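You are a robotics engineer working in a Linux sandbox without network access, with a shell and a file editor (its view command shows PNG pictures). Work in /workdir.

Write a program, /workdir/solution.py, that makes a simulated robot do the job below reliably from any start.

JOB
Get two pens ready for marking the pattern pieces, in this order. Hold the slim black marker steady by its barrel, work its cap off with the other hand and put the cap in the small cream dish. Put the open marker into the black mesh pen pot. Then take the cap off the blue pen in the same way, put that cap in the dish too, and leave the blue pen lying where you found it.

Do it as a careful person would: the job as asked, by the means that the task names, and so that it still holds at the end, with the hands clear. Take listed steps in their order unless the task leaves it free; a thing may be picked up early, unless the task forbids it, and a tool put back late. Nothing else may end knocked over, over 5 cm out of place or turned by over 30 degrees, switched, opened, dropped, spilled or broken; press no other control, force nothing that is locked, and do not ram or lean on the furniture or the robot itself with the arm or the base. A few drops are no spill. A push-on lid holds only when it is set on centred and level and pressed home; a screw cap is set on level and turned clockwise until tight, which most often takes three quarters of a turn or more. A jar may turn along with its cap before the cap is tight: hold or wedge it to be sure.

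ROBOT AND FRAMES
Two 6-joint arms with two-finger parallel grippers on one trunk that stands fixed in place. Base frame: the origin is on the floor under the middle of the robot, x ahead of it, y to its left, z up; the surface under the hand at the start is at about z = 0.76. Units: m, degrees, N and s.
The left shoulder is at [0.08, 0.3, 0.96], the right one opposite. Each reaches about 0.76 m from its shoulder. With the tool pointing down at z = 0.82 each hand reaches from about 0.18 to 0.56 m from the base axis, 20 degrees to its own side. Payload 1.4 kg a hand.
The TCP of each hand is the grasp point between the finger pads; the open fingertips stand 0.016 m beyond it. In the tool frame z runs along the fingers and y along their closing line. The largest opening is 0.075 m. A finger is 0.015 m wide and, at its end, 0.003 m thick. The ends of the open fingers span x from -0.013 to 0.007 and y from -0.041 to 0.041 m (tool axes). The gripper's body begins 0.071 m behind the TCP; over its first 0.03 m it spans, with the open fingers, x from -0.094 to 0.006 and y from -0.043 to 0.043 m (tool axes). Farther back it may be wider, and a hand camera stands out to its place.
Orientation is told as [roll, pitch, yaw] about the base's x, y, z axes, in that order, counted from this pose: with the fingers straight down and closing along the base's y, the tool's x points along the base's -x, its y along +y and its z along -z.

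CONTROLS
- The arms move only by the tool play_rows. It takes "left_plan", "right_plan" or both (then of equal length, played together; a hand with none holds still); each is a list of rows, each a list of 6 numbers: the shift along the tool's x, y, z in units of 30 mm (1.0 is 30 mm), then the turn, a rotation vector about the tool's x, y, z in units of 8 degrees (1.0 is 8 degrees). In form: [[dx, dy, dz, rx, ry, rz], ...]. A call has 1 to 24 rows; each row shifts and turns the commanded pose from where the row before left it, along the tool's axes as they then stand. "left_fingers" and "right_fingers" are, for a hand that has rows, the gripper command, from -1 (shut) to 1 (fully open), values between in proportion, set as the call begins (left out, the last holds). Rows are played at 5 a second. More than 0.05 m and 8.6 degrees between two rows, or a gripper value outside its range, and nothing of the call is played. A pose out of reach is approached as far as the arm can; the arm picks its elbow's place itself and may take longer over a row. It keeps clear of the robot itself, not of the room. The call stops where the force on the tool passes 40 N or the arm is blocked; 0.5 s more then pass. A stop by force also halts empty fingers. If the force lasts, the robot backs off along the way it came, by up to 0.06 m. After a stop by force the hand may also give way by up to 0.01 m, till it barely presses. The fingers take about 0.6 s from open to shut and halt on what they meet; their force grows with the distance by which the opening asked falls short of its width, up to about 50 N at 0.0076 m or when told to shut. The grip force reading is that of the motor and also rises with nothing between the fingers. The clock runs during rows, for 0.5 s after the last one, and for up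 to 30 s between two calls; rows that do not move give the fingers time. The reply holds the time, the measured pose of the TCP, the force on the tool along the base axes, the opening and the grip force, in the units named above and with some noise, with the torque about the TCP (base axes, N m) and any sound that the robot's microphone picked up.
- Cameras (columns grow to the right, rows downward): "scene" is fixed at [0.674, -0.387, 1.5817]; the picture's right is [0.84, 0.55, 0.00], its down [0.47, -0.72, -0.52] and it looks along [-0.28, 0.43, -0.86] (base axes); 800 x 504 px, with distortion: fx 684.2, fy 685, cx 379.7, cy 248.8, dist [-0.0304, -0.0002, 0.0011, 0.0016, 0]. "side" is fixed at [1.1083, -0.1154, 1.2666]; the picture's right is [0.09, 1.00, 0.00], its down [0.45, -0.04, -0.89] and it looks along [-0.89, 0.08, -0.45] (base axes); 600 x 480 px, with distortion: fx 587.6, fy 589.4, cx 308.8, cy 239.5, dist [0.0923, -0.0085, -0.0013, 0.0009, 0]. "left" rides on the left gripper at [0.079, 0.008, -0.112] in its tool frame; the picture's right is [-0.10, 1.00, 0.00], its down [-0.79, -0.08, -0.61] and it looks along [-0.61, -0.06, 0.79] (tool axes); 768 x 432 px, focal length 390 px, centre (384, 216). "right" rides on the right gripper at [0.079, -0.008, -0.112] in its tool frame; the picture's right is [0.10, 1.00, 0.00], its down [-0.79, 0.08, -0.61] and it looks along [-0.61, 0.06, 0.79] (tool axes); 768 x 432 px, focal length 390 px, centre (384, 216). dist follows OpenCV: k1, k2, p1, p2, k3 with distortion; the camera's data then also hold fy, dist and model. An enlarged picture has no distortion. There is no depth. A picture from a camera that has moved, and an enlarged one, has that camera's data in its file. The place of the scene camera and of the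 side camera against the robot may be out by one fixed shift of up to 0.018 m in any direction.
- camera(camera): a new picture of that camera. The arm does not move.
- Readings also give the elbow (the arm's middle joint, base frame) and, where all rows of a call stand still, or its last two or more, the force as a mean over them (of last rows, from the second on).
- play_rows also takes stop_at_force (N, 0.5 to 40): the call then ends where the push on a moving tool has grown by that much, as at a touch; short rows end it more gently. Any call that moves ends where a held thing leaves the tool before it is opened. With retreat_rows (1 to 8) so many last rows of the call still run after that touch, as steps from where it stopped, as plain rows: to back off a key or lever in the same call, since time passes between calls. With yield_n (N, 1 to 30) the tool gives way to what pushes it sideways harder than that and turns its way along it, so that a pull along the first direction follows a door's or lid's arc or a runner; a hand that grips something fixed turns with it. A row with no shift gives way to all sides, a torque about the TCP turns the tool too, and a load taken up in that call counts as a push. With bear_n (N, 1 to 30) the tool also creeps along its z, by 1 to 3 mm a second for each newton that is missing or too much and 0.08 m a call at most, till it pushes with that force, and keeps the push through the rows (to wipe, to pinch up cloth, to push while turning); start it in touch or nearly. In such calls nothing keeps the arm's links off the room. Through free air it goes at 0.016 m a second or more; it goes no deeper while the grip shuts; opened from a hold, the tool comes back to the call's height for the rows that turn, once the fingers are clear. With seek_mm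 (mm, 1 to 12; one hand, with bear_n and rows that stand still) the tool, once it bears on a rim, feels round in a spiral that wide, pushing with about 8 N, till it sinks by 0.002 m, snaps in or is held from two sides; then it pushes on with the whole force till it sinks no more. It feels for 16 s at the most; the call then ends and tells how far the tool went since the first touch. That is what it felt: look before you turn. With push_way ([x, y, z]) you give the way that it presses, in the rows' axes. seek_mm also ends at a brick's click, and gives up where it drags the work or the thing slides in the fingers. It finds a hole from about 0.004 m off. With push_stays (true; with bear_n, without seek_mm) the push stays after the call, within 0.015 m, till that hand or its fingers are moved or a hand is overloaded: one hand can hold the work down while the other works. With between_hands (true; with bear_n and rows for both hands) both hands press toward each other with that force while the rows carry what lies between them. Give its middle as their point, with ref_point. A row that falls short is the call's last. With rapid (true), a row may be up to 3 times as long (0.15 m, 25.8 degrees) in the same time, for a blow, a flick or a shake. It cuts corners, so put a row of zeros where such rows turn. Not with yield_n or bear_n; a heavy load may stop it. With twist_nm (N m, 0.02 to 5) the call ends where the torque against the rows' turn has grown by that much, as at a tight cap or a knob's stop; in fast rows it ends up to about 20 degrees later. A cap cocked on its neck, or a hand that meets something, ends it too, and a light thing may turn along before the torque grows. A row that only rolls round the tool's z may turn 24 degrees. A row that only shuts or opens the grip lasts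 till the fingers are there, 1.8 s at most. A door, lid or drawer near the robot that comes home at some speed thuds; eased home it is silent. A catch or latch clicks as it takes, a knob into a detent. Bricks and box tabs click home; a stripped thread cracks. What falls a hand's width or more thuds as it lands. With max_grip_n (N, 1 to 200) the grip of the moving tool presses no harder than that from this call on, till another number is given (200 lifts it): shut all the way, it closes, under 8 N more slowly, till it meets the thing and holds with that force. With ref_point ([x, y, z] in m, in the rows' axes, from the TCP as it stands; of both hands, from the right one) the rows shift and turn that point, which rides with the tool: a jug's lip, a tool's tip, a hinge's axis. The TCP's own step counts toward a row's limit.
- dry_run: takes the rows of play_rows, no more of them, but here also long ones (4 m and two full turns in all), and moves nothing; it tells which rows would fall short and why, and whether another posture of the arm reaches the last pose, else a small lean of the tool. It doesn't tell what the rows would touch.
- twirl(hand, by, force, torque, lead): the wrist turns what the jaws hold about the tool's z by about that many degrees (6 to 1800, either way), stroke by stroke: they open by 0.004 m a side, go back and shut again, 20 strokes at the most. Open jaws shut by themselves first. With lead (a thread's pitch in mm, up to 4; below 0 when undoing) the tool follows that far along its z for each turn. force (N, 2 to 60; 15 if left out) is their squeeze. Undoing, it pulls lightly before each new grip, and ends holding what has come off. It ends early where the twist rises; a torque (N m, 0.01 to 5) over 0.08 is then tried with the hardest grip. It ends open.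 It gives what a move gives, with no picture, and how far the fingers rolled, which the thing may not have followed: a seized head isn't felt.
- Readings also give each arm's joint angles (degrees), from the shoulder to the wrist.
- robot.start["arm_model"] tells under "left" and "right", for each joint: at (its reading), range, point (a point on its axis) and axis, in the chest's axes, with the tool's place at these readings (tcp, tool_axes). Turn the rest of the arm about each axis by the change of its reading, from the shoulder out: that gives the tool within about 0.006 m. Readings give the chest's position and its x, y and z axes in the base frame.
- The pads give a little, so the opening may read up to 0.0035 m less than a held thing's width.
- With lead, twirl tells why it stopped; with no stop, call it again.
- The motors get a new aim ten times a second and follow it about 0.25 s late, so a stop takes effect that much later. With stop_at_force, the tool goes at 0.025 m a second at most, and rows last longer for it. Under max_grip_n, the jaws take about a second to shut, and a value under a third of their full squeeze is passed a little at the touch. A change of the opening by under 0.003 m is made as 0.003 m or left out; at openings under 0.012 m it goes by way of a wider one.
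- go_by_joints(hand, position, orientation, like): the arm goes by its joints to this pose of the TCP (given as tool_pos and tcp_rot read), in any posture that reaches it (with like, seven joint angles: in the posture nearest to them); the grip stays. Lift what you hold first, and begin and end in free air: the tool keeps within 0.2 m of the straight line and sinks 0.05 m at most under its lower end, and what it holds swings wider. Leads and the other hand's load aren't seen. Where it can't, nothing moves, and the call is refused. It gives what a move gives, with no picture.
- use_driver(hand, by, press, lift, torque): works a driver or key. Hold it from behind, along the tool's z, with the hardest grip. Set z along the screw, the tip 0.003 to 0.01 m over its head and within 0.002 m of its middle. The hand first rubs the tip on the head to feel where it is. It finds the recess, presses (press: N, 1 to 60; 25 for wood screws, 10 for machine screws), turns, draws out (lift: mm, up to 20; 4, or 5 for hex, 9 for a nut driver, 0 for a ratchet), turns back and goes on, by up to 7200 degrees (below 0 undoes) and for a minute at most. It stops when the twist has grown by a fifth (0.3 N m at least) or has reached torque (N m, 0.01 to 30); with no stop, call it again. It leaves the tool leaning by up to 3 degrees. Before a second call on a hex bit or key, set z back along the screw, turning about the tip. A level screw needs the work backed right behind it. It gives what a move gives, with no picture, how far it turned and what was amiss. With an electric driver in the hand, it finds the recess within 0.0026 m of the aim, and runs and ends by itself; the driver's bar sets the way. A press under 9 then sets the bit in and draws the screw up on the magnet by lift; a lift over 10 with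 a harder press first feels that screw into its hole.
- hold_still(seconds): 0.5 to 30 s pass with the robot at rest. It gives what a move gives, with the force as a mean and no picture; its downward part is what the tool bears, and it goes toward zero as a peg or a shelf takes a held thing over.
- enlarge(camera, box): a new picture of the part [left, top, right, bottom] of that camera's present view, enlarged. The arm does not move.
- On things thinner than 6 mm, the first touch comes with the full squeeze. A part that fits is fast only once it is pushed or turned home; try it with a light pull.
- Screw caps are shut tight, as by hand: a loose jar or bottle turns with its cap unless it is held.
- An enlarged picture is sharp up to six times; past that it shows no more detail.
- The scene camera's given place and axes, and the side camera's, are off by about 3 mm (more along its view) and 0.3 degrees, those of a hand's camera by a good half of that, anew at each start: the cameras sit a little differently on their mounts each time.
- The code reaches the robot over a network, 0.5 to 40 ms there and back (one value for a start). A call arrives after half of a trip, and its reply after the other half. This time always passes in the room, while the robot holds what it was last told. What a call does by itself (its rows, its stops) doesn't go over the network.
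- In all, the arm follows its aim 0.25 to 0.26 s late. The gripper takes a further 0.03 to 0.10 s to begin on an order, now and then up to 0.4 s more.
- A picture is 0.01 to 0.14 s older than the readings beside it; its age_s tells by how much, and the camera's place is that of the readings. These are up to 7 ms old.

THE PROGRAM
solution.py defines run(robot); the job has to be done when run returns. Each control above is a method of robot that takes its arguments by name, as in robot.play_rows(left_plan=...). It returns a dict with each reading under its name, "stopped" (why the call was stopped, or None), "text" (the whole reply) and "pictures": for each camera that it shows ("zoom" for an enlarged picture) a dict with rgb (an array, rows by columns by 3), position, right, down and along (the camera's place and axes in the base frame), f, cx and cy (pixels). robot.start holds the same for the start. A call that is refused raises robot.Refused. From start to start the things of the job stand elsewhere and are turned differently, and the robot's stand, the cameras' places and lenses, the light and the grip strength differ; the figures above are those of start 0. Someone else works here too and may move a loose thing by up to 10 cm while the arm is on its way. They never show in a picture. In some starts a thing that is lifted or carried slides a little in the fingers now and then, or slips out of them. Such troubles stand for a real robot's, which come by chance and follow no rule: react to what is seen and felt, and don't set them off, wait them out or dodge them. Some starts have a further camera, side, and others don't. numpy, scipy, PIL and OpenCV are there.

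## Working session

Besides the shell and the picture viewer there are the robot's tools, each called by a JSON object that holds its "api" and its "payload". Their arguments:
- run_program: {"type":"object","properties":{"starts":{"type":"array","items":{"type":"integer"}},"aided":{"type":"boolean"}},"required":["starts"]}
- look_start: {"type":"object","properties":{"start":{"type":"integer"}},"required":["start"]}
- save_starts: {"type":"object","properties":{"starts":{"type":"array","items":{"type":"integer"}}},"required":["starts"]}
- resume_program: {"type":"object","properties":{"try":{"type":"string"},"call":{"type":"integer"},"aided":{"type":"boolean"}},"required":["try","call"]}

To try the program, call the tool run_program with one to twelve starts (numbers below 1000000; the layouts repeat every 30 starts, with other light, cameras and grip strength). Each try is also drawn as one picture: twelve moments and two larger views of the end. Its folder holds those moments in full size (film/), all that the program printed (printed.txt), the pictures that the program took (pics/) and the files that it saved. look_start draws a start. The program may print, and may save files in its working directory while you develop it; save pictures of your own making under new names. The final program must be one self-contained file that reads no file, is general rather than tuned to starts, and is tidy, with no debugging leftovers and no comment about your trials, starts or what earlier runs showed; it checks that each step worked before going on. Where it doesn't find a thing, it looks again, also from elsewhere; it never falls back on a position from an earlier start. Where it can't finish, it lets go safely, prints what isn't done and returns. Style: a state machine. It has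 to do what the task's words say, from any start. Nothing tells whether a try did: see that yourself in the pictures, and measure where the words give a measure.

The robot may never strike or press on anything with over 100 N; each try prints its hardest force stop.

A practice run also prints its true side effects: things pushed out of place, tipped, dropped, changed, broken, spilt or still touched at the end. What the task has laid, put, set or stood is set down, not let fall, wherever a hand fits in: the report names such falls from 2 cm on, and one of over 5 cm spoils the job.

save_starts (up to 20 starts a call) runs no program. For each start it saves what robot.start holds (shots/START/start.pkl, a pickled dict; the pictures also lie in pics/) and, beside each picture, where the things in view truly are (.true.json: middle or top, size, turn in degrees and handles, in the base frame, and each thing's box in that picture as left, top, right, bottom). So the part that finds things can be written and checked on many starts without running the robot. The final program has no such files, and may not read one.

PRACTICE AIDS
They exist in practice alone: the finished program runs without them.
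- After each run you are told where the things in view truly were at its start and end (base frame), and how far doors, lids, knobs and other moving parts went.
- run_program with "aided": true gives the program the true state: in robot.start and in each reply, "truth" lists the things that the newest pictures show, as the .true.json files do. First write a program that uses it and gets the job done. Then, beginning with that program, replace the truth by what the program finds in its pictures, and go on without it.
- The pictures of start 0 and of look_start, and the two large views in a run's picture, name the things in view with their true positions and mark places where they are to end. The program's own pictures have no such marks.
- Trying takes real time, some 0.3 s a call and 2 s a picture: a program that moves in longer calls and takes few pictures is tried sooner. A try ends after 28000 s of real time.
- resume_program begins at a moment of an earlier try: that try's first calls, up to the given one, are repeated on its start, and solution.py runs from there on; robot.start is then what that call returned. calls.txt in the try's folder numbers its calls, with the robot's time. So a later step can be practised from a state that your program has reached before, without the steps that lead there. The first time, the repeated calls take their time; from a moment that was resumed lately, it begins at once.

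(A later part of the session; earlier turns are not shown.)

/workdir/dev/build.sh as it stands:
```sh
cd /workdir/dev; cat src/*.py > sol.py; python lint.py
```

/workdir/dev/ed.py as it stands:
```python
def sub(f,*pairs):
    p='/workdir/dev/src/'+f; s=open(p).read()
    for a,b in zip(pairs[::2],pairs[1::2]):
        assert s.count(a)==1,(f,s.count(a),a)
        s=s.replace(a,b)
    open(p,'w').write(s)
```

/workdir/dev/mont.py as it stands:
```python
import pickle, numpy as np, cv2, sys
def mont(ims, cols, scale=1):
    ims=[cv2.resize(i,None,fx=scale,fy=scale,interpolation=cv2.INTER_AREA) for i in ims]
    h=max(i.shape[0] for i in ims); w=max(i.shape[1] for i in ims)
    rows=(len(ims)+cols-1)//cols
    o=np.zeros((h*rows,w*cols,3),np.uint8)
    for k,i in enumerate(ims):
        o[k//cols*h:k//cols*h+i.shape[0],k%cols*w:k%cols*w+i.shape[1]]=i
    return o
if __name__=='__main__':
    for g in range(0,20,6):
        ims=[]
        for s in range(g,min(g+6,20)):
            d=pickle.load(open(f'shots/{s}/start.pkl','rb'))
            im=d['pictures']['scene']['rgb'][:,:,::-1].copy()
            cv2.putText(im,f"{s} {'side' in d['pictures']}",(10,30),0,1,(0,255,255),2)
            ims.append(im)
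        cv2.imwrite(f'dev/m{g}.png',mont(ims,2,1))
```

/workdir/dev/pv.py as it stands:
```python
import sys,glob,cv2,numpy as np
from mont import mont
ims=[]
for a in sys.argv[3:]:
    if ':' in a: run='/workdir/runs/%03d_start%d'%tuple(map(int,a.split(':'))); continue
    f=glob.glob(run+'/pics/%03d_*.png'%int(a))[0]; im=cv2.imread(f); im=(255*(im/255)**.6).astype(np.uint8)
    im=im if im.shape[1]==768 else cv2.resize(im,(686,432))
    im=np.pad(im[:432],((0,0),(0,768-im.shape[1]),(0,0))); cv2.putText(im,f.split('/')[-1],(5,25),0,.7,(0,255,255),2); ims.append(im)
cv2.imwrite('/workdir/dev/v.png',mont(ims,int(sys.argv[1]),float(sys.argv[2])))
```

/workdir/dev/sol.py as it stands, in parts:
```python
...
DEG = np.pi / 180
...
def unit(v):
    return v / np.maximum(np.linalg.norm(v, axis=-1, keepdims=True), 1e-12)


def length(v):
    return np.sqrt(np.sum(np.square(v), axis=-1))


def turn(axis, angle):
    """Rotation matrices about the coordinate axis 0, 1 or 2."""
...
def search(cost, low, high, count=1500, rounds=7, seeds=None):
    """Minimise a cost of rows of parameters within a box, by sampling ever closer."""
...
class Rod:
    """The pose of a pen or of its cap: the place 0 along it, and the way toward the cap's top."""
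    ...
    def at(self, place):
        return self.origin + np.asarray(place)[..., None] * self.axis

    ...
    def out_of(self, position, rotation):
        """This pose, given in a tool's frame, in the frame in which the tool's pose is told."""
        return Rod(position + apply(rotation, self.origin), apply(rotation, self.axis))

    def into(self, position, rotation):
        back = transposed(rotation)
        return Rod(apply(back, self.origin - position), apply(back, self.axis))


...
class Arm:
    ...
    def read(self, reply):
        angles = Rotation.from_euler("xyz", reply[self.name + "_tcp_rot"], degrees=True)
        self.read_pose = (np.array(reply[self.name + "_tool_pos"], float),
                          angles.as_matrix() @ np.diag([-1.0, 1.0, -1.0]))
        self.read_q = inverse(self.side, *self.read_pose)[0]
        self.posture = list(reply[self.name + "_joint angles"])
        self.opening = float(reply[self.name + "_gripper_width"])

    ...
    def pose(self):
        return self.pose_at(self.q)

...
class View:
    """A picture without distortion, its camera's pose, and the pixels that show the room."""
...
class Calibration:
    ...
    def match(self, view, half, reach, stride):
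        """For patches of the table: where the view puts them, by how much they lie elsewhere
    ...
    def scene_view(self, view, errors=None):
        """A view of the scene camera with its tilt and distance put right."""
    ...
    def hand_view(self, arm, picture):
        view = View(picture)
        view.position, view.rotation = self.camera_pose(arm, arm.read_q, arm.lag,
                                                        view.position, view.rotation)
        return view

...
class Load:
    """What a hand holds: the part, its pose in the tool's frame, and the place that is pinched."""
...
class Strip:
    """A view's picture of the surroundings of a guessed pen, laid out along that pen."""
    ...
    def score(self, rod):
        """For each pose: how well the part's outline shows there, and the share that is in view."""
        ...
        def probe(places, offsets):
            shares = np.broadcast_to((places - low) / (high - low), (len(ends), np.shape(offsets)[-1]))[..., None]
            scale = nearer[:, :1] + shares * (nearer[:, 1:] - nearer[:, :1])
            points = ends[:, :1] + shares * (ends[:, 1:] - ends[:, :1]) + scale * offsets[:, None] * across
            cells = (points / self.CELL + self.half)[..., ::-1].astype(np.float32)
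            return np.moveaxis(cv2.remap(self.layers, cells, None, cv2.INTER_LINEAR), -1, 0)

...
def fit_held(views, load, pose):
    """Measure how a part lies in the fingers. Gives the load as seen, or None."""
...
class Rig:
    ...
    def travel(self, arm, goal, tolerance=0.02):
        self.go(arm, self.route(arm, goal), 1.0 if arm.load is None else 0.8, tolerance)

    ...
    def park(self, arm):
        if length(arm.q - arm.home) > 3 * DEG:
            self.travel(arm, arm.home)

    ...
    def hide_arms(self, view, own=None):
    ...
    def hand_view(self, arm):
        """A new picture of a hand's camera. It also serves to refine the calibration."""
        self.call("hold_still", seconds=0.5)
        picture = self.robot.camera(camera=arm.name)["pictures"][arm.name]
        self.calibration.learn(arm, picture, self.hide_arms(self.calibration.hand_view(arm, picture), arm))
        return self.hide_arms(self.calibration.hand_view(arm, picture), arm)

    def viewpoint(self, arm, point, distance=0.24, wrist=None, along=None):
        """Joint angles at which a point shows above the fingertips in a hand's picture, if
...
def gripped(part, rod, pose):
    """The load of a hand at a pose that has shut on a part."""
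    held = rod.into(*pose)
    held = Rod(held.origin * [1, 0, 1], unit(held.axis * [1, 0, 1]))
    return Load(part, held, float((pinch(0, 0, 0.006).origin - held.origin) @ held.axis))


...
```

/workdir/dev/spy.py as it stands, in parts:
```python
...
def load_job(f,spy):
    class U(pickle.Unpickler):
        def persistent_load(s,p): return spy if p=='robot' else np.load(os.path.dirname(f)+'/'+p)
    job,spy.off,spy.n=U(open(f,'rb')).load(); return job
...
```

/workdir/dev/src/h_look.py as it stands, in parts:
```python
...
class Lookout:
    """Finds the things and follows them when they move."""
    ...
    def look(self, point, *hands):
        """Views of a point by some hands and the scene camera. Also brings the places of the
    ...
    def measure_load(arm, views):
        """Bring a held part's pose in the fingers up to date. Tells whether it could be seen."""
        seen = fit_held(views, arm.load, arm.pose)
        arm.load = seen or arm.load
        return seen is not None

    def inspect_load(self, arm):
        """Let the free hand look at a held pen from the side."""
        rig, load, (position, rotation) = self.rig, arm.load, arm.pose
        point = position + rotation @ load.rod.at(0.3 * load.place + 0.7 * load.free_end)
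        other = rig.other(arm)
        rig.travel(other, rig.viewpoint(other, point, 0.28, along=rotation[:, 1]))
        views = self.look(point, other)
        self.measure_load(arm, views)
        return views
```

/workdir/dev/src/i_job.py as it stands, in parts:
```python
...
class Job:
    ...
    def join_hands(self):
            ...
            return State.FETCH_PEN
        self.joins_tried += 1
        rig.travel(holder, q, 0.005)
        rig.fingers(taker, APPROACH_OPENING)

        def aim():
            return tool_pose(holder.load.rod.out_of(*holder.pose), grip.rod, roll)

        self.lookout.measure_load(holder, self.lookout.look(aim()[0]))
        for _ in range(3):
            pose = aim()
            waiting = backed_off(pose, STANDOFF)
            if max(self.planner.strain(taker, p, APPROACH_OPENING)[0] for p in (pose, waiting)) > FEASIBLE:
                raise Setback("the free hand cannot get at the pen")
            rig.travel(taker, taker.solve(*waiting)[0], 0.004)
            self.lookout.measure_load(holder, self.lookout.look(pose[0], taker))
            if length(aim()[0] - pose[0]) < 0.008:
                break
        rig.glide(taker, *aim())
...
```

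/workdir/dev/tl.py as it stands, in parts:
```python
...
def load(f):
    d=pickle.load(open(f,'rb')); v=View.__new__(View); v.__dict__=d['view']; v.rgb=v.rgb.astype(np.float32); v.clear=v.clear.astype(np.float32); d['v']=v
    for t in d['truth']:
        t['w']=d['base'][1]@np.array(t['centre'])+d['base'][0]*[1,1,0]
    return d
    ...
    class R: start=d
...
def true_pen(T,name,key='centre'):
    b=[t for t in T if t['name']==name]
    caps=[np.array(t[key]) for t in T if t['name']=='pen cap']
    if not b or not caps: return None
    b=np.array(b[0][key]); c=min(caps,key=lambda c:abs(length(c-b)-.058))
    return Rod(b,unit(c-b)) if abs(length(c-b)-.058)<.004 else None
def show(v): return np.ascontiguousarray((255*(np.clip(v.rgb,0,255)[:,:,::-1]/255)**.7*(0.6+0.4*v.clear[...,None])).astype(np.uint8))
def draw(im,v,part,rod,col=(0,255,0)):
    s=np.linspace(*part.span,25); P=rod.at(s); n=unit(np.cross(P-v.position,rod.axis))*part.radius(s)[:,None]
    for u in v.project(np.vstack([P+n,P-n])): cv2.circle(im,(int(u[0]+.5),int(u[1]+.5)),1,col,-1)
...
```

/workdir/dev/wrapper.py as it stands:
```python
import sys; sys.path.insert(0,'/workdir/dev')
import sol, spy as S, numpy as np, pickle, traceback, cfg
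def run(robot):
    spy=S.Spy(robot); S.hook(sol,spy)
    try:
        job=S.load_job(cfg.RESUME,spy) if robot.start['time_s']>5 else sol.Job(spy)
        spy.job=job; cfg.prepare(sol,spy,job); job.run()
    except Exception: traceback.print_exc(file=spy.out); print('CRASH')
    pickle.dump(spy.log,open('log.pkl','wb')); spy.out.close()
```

View /workdir/dev/v.png

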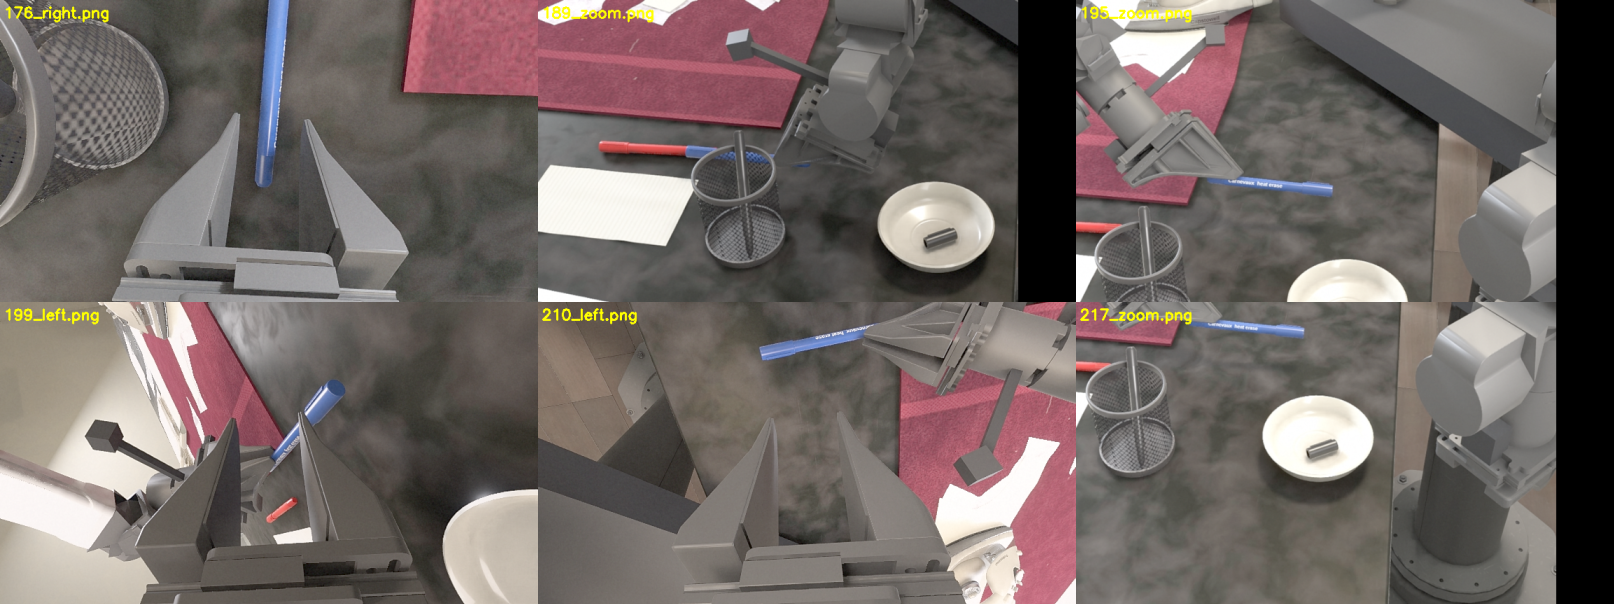

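```bash
cd /workdir; cp solution.py dev/final_v1.py; cp dev/wrapper.py solution.py
```

```text
(no output)
```

{"api": "run_program", "payload": {"starts": [23], "aided": true}}

```text
start 23: the program ran to its end; ended at 382 s after 237 calls; force stops 0; side effects: none; picture: runs/023_start23/film.png
truly, at the start (base frame, m): pattern marker middle [0.622, 0.152, 0.766], turned -135.0 degrees; button dish middle [0.45, 0.096, 0.776], turned 110.0 degrees; pen pot middle [0.606, -0.029, 0.809], turned -106.0 degrees; blue fabric pen middle [0.548, -0.113, 0.766], turned -135.0 degrees; pen cap middle [0.579, 0.191, 0.766], turned -135.0 degrees; red fabric pen middle [0.621, -0.209, 0.766], turned -128.0 degrees; pen cap middle [0.587, -0.156, 0.766], turned -135.0 degrees; pen cap middle [0.665, -0.247, 0.766], turned -128.0 degrees; heat dial middle [0.241, -0.576, 0.836], turned to 0.0 degrees (shut 0.0, open 270.0); steam iron middle [0.247, -0.578, 0.829], turned 164.0 degrees; pocket welt piece middle [0.707, -0.17, 0.761], its own corners [[0.679, -0.071, 0.76], [0.608, -0.141, 0.76], [0.735, -0.269, 0.761], [0.806, -0.198, 0.76]], 100% lying open; interfacing offcut middle [0.579, -0.599, 0.766], its own corners [[0.573, -0.562, 0.766], [0.519, -0.618, 0.767], [0.595, -0.625, 0.766], [0.655, -0.61, 0.766]], 100% lying open
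truly, at the end (base frame, m): pattern marker middle [0.601, -0.029, 0.82], turned 38.0 degrees; button dish middle [0.449, 0.096, 0.776], turned 110.0 degrees; pen pot middle [0.606, -0.029, 0.809], turned -106.0 degrees; blue fabric pen middle [0.555, -0.112, 0.765], turned -137.0 degrees; pen cap middle [0.45, 0.107, 0.773], turned -106.0 degrees; red fabric pen middle [0.621, -0.209, 0.766], turned -128.0 degrees; pen cap middle [0.444, 0.083, 0.773], turned -110.0 degrees; pen cap middle [0.665, -0.247, 0.766], turned -128.0 degrees; heat dial middle [0.241, -0.576, 0.836], turned to 0.0 degrees (shut 0.0, open 270.0); steam iron middle [0.247, -0.578, 0.829], turned 164.0 degrees; pocket welt piece middle [0.707, -0.17, 0.761], its own corners [[0.679, -0.071, 0.76], [0.608, -0.141, 0.76], [0.735, -0.269, 0.761], [0.806, -0.198, 0.76]], 100% lying open; interfacing offcut middle [0.579, -0.599, 0.766], its own corners [[0.573, -0.562, 0.766], [0.519, -0.618, 0.767], [0.595, -0.625, 0.766], [0.655, -0.61, 0.766]], 100% lying open
truly, parts that move: heat dial turns from 0 (shut) to 270 (open) degrees: 0 at the start, 0 to 0 on the way, 0 at the end; spray button slides from 0 (shut) to 5 (open) mm: -0 at the start, -0 to -0 on the way, -0 at the end; steam slider slides from 0 (shut) to 10 (open) mm: 0 at the start, 0 to 0 on the way, 0 at the end; fill flap turns from 0 (shut) to 120 (open) degrees: -0 at the start, -0 to -0 on the way, -0 at the end
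The job is done.
```

```bash
cd /workdir; awk '/== POT_BARREL/{f=1} f' runs/023_start23/dbg.txt | cut -c1-150 | head -70
```

```text
[108] == POT_BARREL 163s
[113]   held slide -0.6 pivot 0.8 err [-0.1 -0.2  0.8]
[120]   held slide 5.3 pivot 0.2 err [4.2 0.4 2.8]
[122]   let go open black marker ends z [140.7   8. ]
[131]   find open black marker 0.72 [-183.1  -75.5   54.4]
[133]   in pot 10.0
[133] == FETCH_PEN 213s
[134]   find blue pen 1.46 [ 0.2  1.4 -0.1]
[134]   option right -0.032 [0.9 0.  0.4] 7.2
[134]   option left -0.032 [-0.8 -0.   0.6] 6.1
[134]   option right -0.030 [-0.9 -0.   0.4] 8.9
[134]   grip left (-0.028, -0.048) 3
[140]   again blue pen [ 0.6 -0.7]
[146]   again blue pen [ 0.1 -0.7]
[146]   again red pen [ 3.4 -4. ]
[155]   again blue pen [ 0.1 -1.6]
[163]   shut left 0.0088 tips 1.4 shift [ 0.1  0.  -0.3]
[164] == JOIN_HANDS 264s
[166]   held slide 1.5 pivot 0.9 err [ 1.8  1.4 -1.3]
[166]   meet 4.0 [-34.  58.  71.  42. -61.  -4.] [345. -77. 838.] [-1.   0.   0.1]
[170]   held None err [ 0.9  1.7 -1.9]
[175]   held slide 1.3 pivot -1.0 err [ 0.6  0.6 -0.3]
[180]   shut right 0.0117 tips 34.5 shift [ 1.7 -0.1  0.5]
[180] == PULL_CAP 292s
[185] HEARD  pop 0.0088 0.0117
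[185] == DISH_CAP 296s
[187]   dish_plan 1.6 [41. 63. 55. 45. -3. 58.]
[193]   in dish black [ 4.6 14.8]
[193]   dish_plan 1.5 [41. 63. 55. 46. -3. 55.]
[193]   dish_plan 2.4 [41. 62. 57. 47. -5. 63.]
[195]   let go blue pen's cap ends z [20.3 22.3]
[201]   in dish blue [ -2.5 -12.6]
[202] == RETURN_BARREL 326s
[207]   held slide 0.9 pivot 0.1 err [0.  0.2 0.5]
[207]   goal_plan 0.9 [-43.  66.  55.  21.   6.  12.]
[216]   held slide -0.4 pivot 0.0 err [ 0.2 -0.  -0.3]
[216]   again red pen [-2.7  3. ]
[216]   goal_plan 1.1 [-43.  67.  55.  20.   7.  12.]
[217]   let go open blue pen ends z [ 7.1 10.1]
[223]   again open blue pen [-1.1  2.7]
[223] == CHECK_ALL 367s
[227]   in dish black [1.2 8.4]
[232]   find open black marker 0.42 [-59.4 281.8  54.4]
[234]   in pot 10.0
[236]   in dish blue [ -6.4 -13. ]
[237]   find open blue pen 1.41 [-1.1  1.6 -0.6]
[237] PRINT The job is done.
```

```bash
cd /workdir; cat > solution.py <<'EOF'
import pickle
def run(robot):
    r=robot.hold_still(seconds=.5); c=robot.camera(camera='scene'); l=robot.camera(camera='left')
    pickle.dump(({k:v for k,v in r.items() if k!='pictures'},c['truth'],l['truth']),open('probe.pkl','wb'))
EOF
```

```text
(no output)
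```

{"api": "resume_program", "payload": {"try": "022_start23", "call": 159, "aided": true}}

```text
start 23: the program ran to its end; ended at 262 s after 3 calls; force stops 0; side effects: blue pen is still touched; picture: runs/024_start23/film.png
truly, at the start (base frame, m): pattern marker middle [0.622, 0.152, 0.766], turned -135.0 degrees; button dish middle [0.45, 0.096, 0.776], turned 110.0 degrees; pen pot middle [0.606, -0.029, 0.809], turned -106.0 degrees; blue fabric pen middle [0.548, -0.113, 0.766], turned -135.0 degrees; pen cap middle [0.579, 0.191, 0.766], turned -135.0 degrees; red fabric pen middle [0.621, -0.209, 0.766], turned -128.0 degrees; pen cap middle [0.587, -0.156, 0.766], turned -135.0 degrees; pen cap middle [0.665, -0.247, 0.766], turned -128.0 degrees; heat dial middle [0.241, -0.576, 0.836], turned to 0.0 degrees (shut 0.0, open 270.0); steam iron middle [0.247, -0.578, 0.829], turned 164.0 degrees; pocket welt piece middle [0.707, -0.17, 0.761], its own corners [[0.679, -0.071, 0.76], [0.608, -0.141, 0.76], [0.735, -0.269, 0.761], [0.806, -0.198, 0.76]], 100% lying open; interfacing offcut middle [0.579, -0.599, 0.766], its own corners [[0.573, -0.562, 0.766], [0.519, -0.618, 0.767], [0.595, -0.625, 0.766], [0.655, -0.61, 0.766]], 100% lying open
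truly, at the end (base frame, m): pattern marker middle [0.6, -0.028, 0.82], turned 125.0 degrees; button dish middle [0.45, 0.095, 0.776], turned 110.0 degrees; pen pot middle [0.606, -0.029, 0.809], turned -106.0 degrees; blue fabric pen middle [0.555, -0.107, 0.792], turned -134.0 degrees; pen cap middle [0.596, -0.148, 0.792], turned -134.0 degrees; red fabric pen middle [0.621, -0.209, 0.766], turned -128.0 degrees; pocket welt piece middle [0.707, -0.17, 0.761], its own corners [[0.679, -0.071, 0.76], [0.608, -0.141, 0.76], [0.735, -0.269, 0.761], [0.806, -0.198, 0.76]], 100% lying open; pen cap middle [0.45, 0.104, 0.773], turned 77.0 degrees; pen cap middle [0.665, -0.247, 0.766], turned -128.0 degrees; under sleeve pattern middle [0.939, -0.118, 0.761], its own corners [[0.834, 0.085, 0.761], [0.735, -0.014, 0.761], [1.011, -0.361, 0.761], [1.181, -0.233, 0.761]], 100% lying open; under sleeve piece middle [0.939, -0.118, 0.76], its own corners [[0.834, 0.085, 0.76], [0.735, -0.014, 0.76], [1.011, -0.361, 0.76], [1.181, -0.233, 0.76]], 100% lying open
truly, parts that move: heat dial turns from 0 (shut) to 270 (open) degrees: 0 at the start, 0 to 0 on the way, 0 at the end
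```

{"api": "resume_program", "payload": {"try": "022_start23", "call": 168, "aided": true}}

```text
start 23: the program ran to its end; ended at 283 s after 3 calls; force stops 0; side effects: blue pen was pushed out of place; blue pen is still touched; picture: runs/025_start23/film.png
truly, at the start (base frame, m): pattern marker middle [0.622, 0.152, 0.766], turned -135.0 degrees; button dish middle [0.45, 0.096, 0.776], turned 110.0 degrees; pen pot middle [0.606, -0.029, 0.809], turned -106.0 degrees; blue fabric pen middle [0.548, -0.113, 0.766], turned -135.0 degrees; pen cap middle [0.579, 0.191, 0.766], turned -135.0 degrees; red fabric pen middle [0.621, -0.209, 0.766], turned -128.0 degrees; pen cap middle [0.587, -0.156, 0.766], turned -135.0 degrees; pen cap middle [0.665, -0.247, 0.766], turned -128.0 degrees; heat dial middle [0.241, -0.576, 0.836], turned to 0.0 degrees (shut 0.0, open 270.0); steam iron middle [0.247, -0.578, 0.829], turned 164.0 degrees; pocket welt piece middle [0.707, -0.17, 0.761], its own corners [[0.679, -0.071, 0.76], [0.608, -0.141, 0.76], [0.735, -0.269, 0.761], [0.806, -0.198, 0.76]], 100% lying open; interfacing offcut middle [0.579, -0.599, 0.766], its own corners [[0.573, -0.562, 0.766], [0.519, -0.618, 0.767], [0.595, -0.625, 0.766], [0.655, -0.61, 0.766]], 100% lying open
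truly, at the end (base frame, m): pattern marker middle [0.6, -0.028, 0.82], turned 125.0 degrees; button dish middle [0.45, 0.095, 0.776], turned 110.0 degrees; pen pot middle [0.606, -0.029, 0.809], turned -106.0 degrees; blue fabric pen middle [0.422, -0.087, 0.813], turned 48.0 degrees; pen cap middle [0.379, -0.048, 0.811], turned 48.0 degrees; pen cap middle [0.45, 0.104, 0.773], turned 77.0 degrees; red fabric pen middle [0.621, -0.209, 0.766], turned -128.0 degrees; pen cap middle [0.665, -0.247, 0.766], turned -128.0 degrees; pocket welt piece middle [0.707, -0.17, 0.761], its own corners [[0.679, -0.071, 0.76], [0.608, -0.141, 0.76], [0.735, -0.269, 0.761], [0.806, -0.198, 0.76]], 100% lying open
truly, parts that move: heat dial turns from 0 (shut) to 270 (open) degrees: 0 at the start, 0 to 0 on the way, 0 at the end
```

```bash
cd /workdir/dev; cat > t30.py <<'EOF'
from tl import *
import spy as S
class Sp: pass
sp=Sp(); j=S.load_job('/workdir/runs/023_start23/job223.pkl',sp); rig=j.rig; L,R=rig.arms
part=j.pens[1].whole
def view(n,arm=None):
    f=glob.glob('/workdir/runs/022_start23/pics/%03d_*.png'%n)[0]; c=json.load(open(f[:-3]+'json')); c['rgb']=cv2.imread(f)[:,:,::-1]
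    return rig.hide_arms(rig.calibration.hand_view(arm,c),arm) if arm else rig.hide_arms(rig.calibration.scene_view(View(c)))
ims=[]
for run,ns in((24,[(189,None)]),(25,[(195,None),(199,L),(200,None)])):
    r,t,t2=pickle.load(open('/workdir/runs/%03d_start23/probe.pkl'%run,'rb'))
    T=[]
    for x in(t,t2): T+=x if isinstance(x,list) else x['things']
    for a in rig.arms: a.read(r); a.command=a.read_pose
    rod=true_pen(T,'blue fabric pen'); rod.origin=rod.origin+sp.off
    h=rod.into(*R.pose); ld=gripped(part,rod,R.pose)
    print(run,R.opening,'origin',1000*h.origin,'slant',np.degrees(np.arctan2(h.axis[2],h.axis[0])),'skew',np.degrees(h.axis[1]),'place',ld.place,1000*ld.point)
    h=rod.into(*L.pose); print('  in taker',1000*h.at(.06),100*h.axis)
    if run==24: first=ld
    for n,a in ns:
        v=view(n,a); im=show(v); draw(im,v,part,rod,(0,0,255))
        for k in range(2):
            f=fit_held([v],first,R.pose)
            print('   ',n,f and ('%.1f'%np.degrees(np.arctan2(f.rod.axis[2],f.rod.axis[0])),round(1000*f.place),1000*f.point))
        if f: draw(im,v,part,f.rod.out_of(*R.pose))
        ims.append(cv2.resize(im,(768,432)))
cv2.imwrite('v2.png',mont(ims,2,.8))
EOF
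python t30.py; python pv.py 2 0.8 022:23 330 345
```

```text
24 0.0092 origin [24.2 -1.7 27.3] slant 26.15035530092802 skew 0.04425046680034187 place -0.029704726705176963 [-2.5 -0.  14.2]
  in taker [-206.6 -465.7   89.7] [-68.9 -72.5  -2.1]
    189 None
    189 None
25 0.009 origin [18.4 -0.3 43.8] slant 46.52577424018388 skew 0.07147157651176789 place -0.03749239651682533 [-7.4 -0.  16.6]
  in taker [-8.1 34.7 50.9] [ 82.1  35.7 -44.7]
    195 None
    195 None
    199 None
    199 None
    200 None
    200 None
```

View /workdir/dev/v2.png

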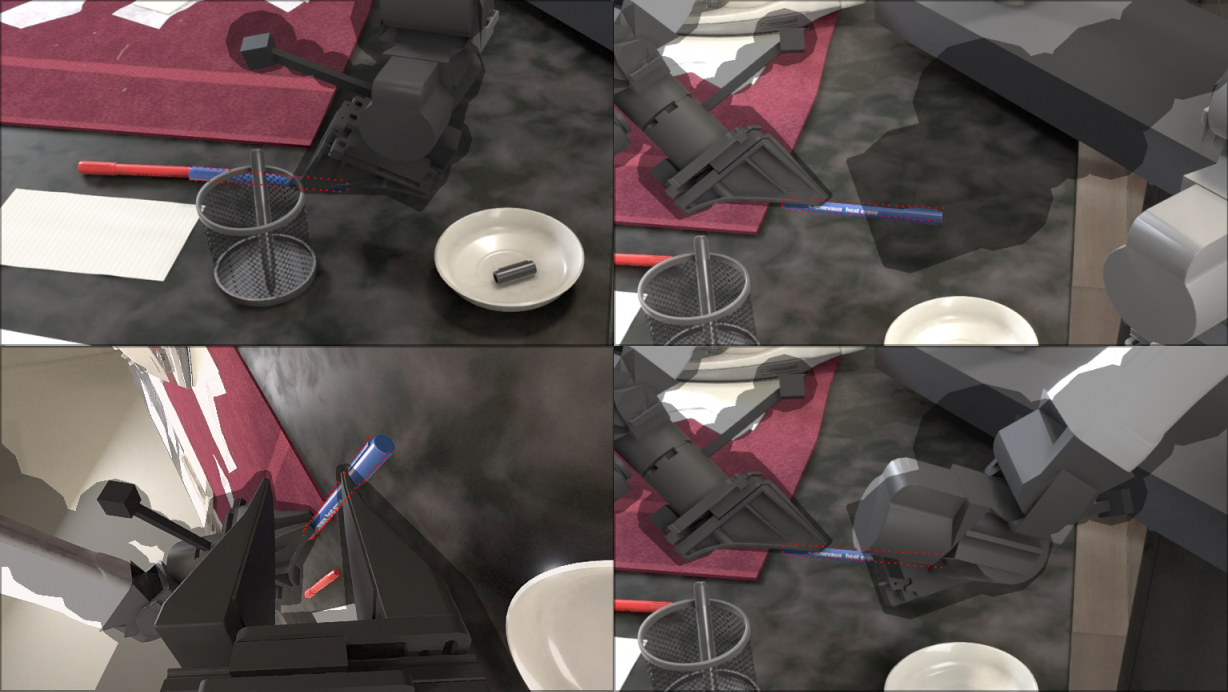

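View /workdir/dev/v.png

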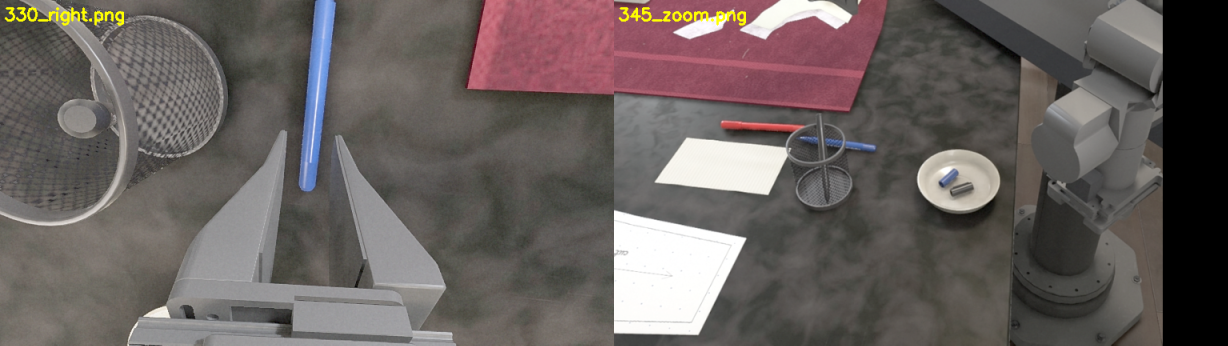

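```bash
cd /workdir/dev; cat > t31.py <<'EOF'
exec(open('t30.py').read().split("ims=[]")[0])
import sol
def state(run):
    r,t,t2=pickle.load(open('/workdir/runs/%03d_start23/probe.pkl'%run,'rb')); T=[]
    for x in(t,t2): T+=x if isinstance(x,list) else x['things']
    rod=true_pen(T,'blue fabric pen'); rod.origin=rod.origin+sp.off
    return r,rod
r0,rod0=state(24); r1,rod1=state(25)
def setarm(a,r): a.read(r); a.command=a.read_pose
setarm(R,r0); first=gripped(part,rod0,R.pose); setarm(R,r1)
ims=[]
for n,a,rl in((195,None,r0),(199,L,r1)):
    setarm(L,rl); v=view(n,a)
    st=Strip(v,part,first.rod.out_of(*R.pose),.07)
    def rods(x): return Rod(rod1.origin+x[...,:3],unit(rod1.axis+x[...,3:]))
    b,c=search(lambda x:-st.score(rods(x))[0],[-.004]*3+[-.05]*3,[.004]*3+[.05]*3,6000)
    print(n,'score at truth',-c,st.score(rods(b[None]))[1],1000*b)
    for dz in(0,-.002,-.004):
      ld=Load(part,Rod(first.rod.origin+[0,0,dz],first.rod.axis),first.place)
      for k in range(3):
        f=fit_held([v],ld,R.pose)
        print('   ',dz,f and ('%.1f'%np.degrees(np.arctan2(f.rod.axis[2],f.rod.axis[0])),round(1000*f.place),1000*f.point,1000*(f.rod.out_of(*R.pose).at(.06)-rod1.at(.06))))
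    ims.append((255*np.clip(st.layers[...,[2,1,0]],0,1)).astype(np.uint8).transpose(1,0,2).copy())
cv2.imwrite('v2.png',mont(ims,2,.8))
EOF
python t31.py
```

```text
195 score at truth 0.5108165 [0.9] [ 0.1  1.7 -1.5 36.6 23.7  8. ]
    0 None
    0 None
    0 None
    -0.002 None
    -0.002 None
    -0.002 None
    -0.004 None
    -0.004 None
    -0.004 None
199 score at truth 0.3452373 [0.4] [ 3.7  1.6  4.  27.5 12.8 -3.9]
    0 None
    0 None
    0 None
    -0.002 None
    -0.002 None
    -0.002 None
    -0.004 None
    -0.004 None
    -0.004 None
```

```bash
cd /workdir/dev; cat > t32.py <<'EOF'
from tl import *
import re, sol
from multiprocessing import Pool
cases=[]; C=Counter()
for run in sorted(glob.glob('/workdir/runs/01[34689]_*')+glob.glob('/workdir/runs/02[013]_*')):
    st=''
    for l in open(run+'/dbg.txt'):
        if '] == ' in l: st=l.split()[2]; k=0
        m=re.match(r'\[(\d+)\]\s+held (\S+)',l)
        if m:
            n=int(m[1]); k+=1
            fs=glob.glob(run+'/v%03d_[lr]*.pkl'%(n-2))+glob.glob(run+'/v%03d_zoom.pkl'%(n-1))
            C[st,min(k,3),len(fs),m[2]=='None']+=1
            if m[2]=='None' and fs: cases.append((st,k,fs))
def one(c):
    st,k,fs=c; D=[load(f) for f in fs]; A=[a for a in D[-1]['arms'].values() if a['load']][0]
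    name=A['load'][0]; col='blue' if 'blue' in name else 'black'; part=(bare if 'open' in name else capped)('x',col)
    ld=Load(part,Rod(*A['load'][2:4]),A['load'][4]); out=[]
    t=[t['w'] for d in D for t in d['truth'] if t['name']==('blue fabric pen' if col=='blue' else 'pattern marker')]
    if not t: return None
    for th in(.4,.3,.2):
        sol.HELD_SCORE=th; f=fit_held([d['v'] for d in D],ld,A['pose'])
        if f: return st[:4],k,len(fs),col,th,'piv %.0f'%np.degrees(np.cross(ld.rod.axis,f.rod.axis)[1]),'%.1f -> %.1f'%tuple(1000*length(t[0]-x.rod.out_of(*A['pose']).origin) for x in(ld,f))
    return st[:4],k,len(fs),col,None
if __name__=='__main__':
    print(sorted(C.items()))
    R=[r for r in Pool(2).map(one,cases) if r]
    print(Counter(r for r in R if r[4] is None))
    for r in sorted((r for r in R if r[4]),key=lambda r:r[3:5]): print(*r)
EOF
python t32.py
```

```text
Traceback (most recent call last):
  File "/workdir/dev/t32.py", line 7, in <module>
    for l in open(run+'/dbg.txt'):
             ~~~~^^^^^^^^^^^^^^^^
FileNotFoundError: [Errno 2] No such file or directory: '/workdir/runs/018_start40/dbg.txt'
```

```bash
cd /workdir/dev; sed -i 's/01\[34689\]/01[3469]/' t32.py; python t32.py
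```

```text
[(('JOIN_HANDS', 1, 1, False), 74), (('JOIN_HANDS', 1, 1, True), 23), (('JOIN_HANDS', 2, 1, False), 68), (('JOIN_HANDS', 2, 1, True), 16), (('JOIN_HANDS', 3, 2, False), 85), (('JOIN_HANDS', 3, 2, True), 1), (('POT_BARREL', 1, 2, False), 58), (('POT_BARREL', 1, 2, True), 1), (('POT_BARREL', 2, 2, False), 38), (('POT_BARREL', 3, 2, False), 9), (('RETURN_BARREL', 1, 2, False), 40), (('RETURN_BARREL', 2, 2, False), 34), (('RETURN_BARREL', 2, 2, True), 3)]
Counter({('JOIN', 1, 1, 'blue', None): 12, ('JOIN', 2, 1, 'blue', None): 9, ('JOIN', 1, 1, 'black', None): 9, ('JOIN', 2, 1, 'black', None): 7, ('RETU', 2, 2, 'blue', None): 1})
POT_ 1 2 black 0.4 piv 2 26.0 -> 7.2
RETU 2 2 blue 0.2 piv 0 1.0 -> 3.5
JOIN 3 2 blue 0.3 piv 21 3.1 -> 16.6
JOIN 1 1 blue 0.3 piv 0 0.8 -> 0.8
JOIN 1 1 blue 0.3 piv 1 2.5 -> 2.2
RETU 2 2 blue 0.4 piv -1 0.5 -> 1.4
```

```bash
cd /workdir/dev; cat > e1.py <<'EOF'
from ed import sub
sub('h_look.py',
'''        """Let the free hand look at a held pen from the side."""
''','''        """Let the free hand look at a held pen from the side, if need be from several places."""
''',
'''        rig.travel(other, rig.viewpoint(other, point, 0.28, along=rotation[:, 1]))
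        views = self.look(point, other)
        self.measure_load(arm, views)
        return views
''','''        for distance, wrist in ((0.28, None), (0.2, (0, 60 * DEG)), (0.24, (0, -60 * DEG))):
            rig.travel(other, rig.viewpoint(other, point, distance, wrist, rotation[:, 1]))
            views = self.look(point, other)
            if self.measure_load(arm, views):
                break
        return views
''')
sub('i_job.py',
'''        self.lookout.measure_load(holder, self.lookout.look(aim()[0]))
        for _ in range(3):
''','''        if not self.lookout.measure_load(holder, self.lookout.look(aim()[0])):
            self.lookout.inspect_load(holder)
            rig.park(taker)
        for _ in range(3):
''')
EOF
python e1.py; sh build.sh; cp cfg.py cfg_faults.py; cat > cfg.py <<'EOF'
import os, numpy as np
RESUME=''
SLIDE={53,65,67,68,69,70}
def prepare(sol,spy,job):
    start=int(os.getcwd().split('start')[-1])
    if start not in SLIDE: return
    done=set(); m=sol.Lookout.measure_load
    def spoil(arm):
        ld=arm.load; R=arm.pose[1]; best=None
        for s in(-1,1):
            ax=sol.turn(1,s*20*sol.DEG)@ld.rod.axis; pl=ld.place+.006*np.sign(ld.free_end-ld.place)
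            n=sol.Load(ld.part,sol.Rod(ld.point-pl*ax,ax),pl); z=(R@n.rod.at(ld.free_end))[2]
            if best is None or z>best[0]: best=z,n
        arm.load=best[1]; spy.P('PRINT spoil',ld.part.name)
    def measure(arm,views):
        r=m(arm,views); key=job.state.name,arm.load.part.name
        if key not in done: done.add(key); spoil(arm); return True
        return r
    sol.Lookout.measure_load=staticmethod(measure)
EOF
cp wrapper.py ../solution.py
```

```text
(no output)
```

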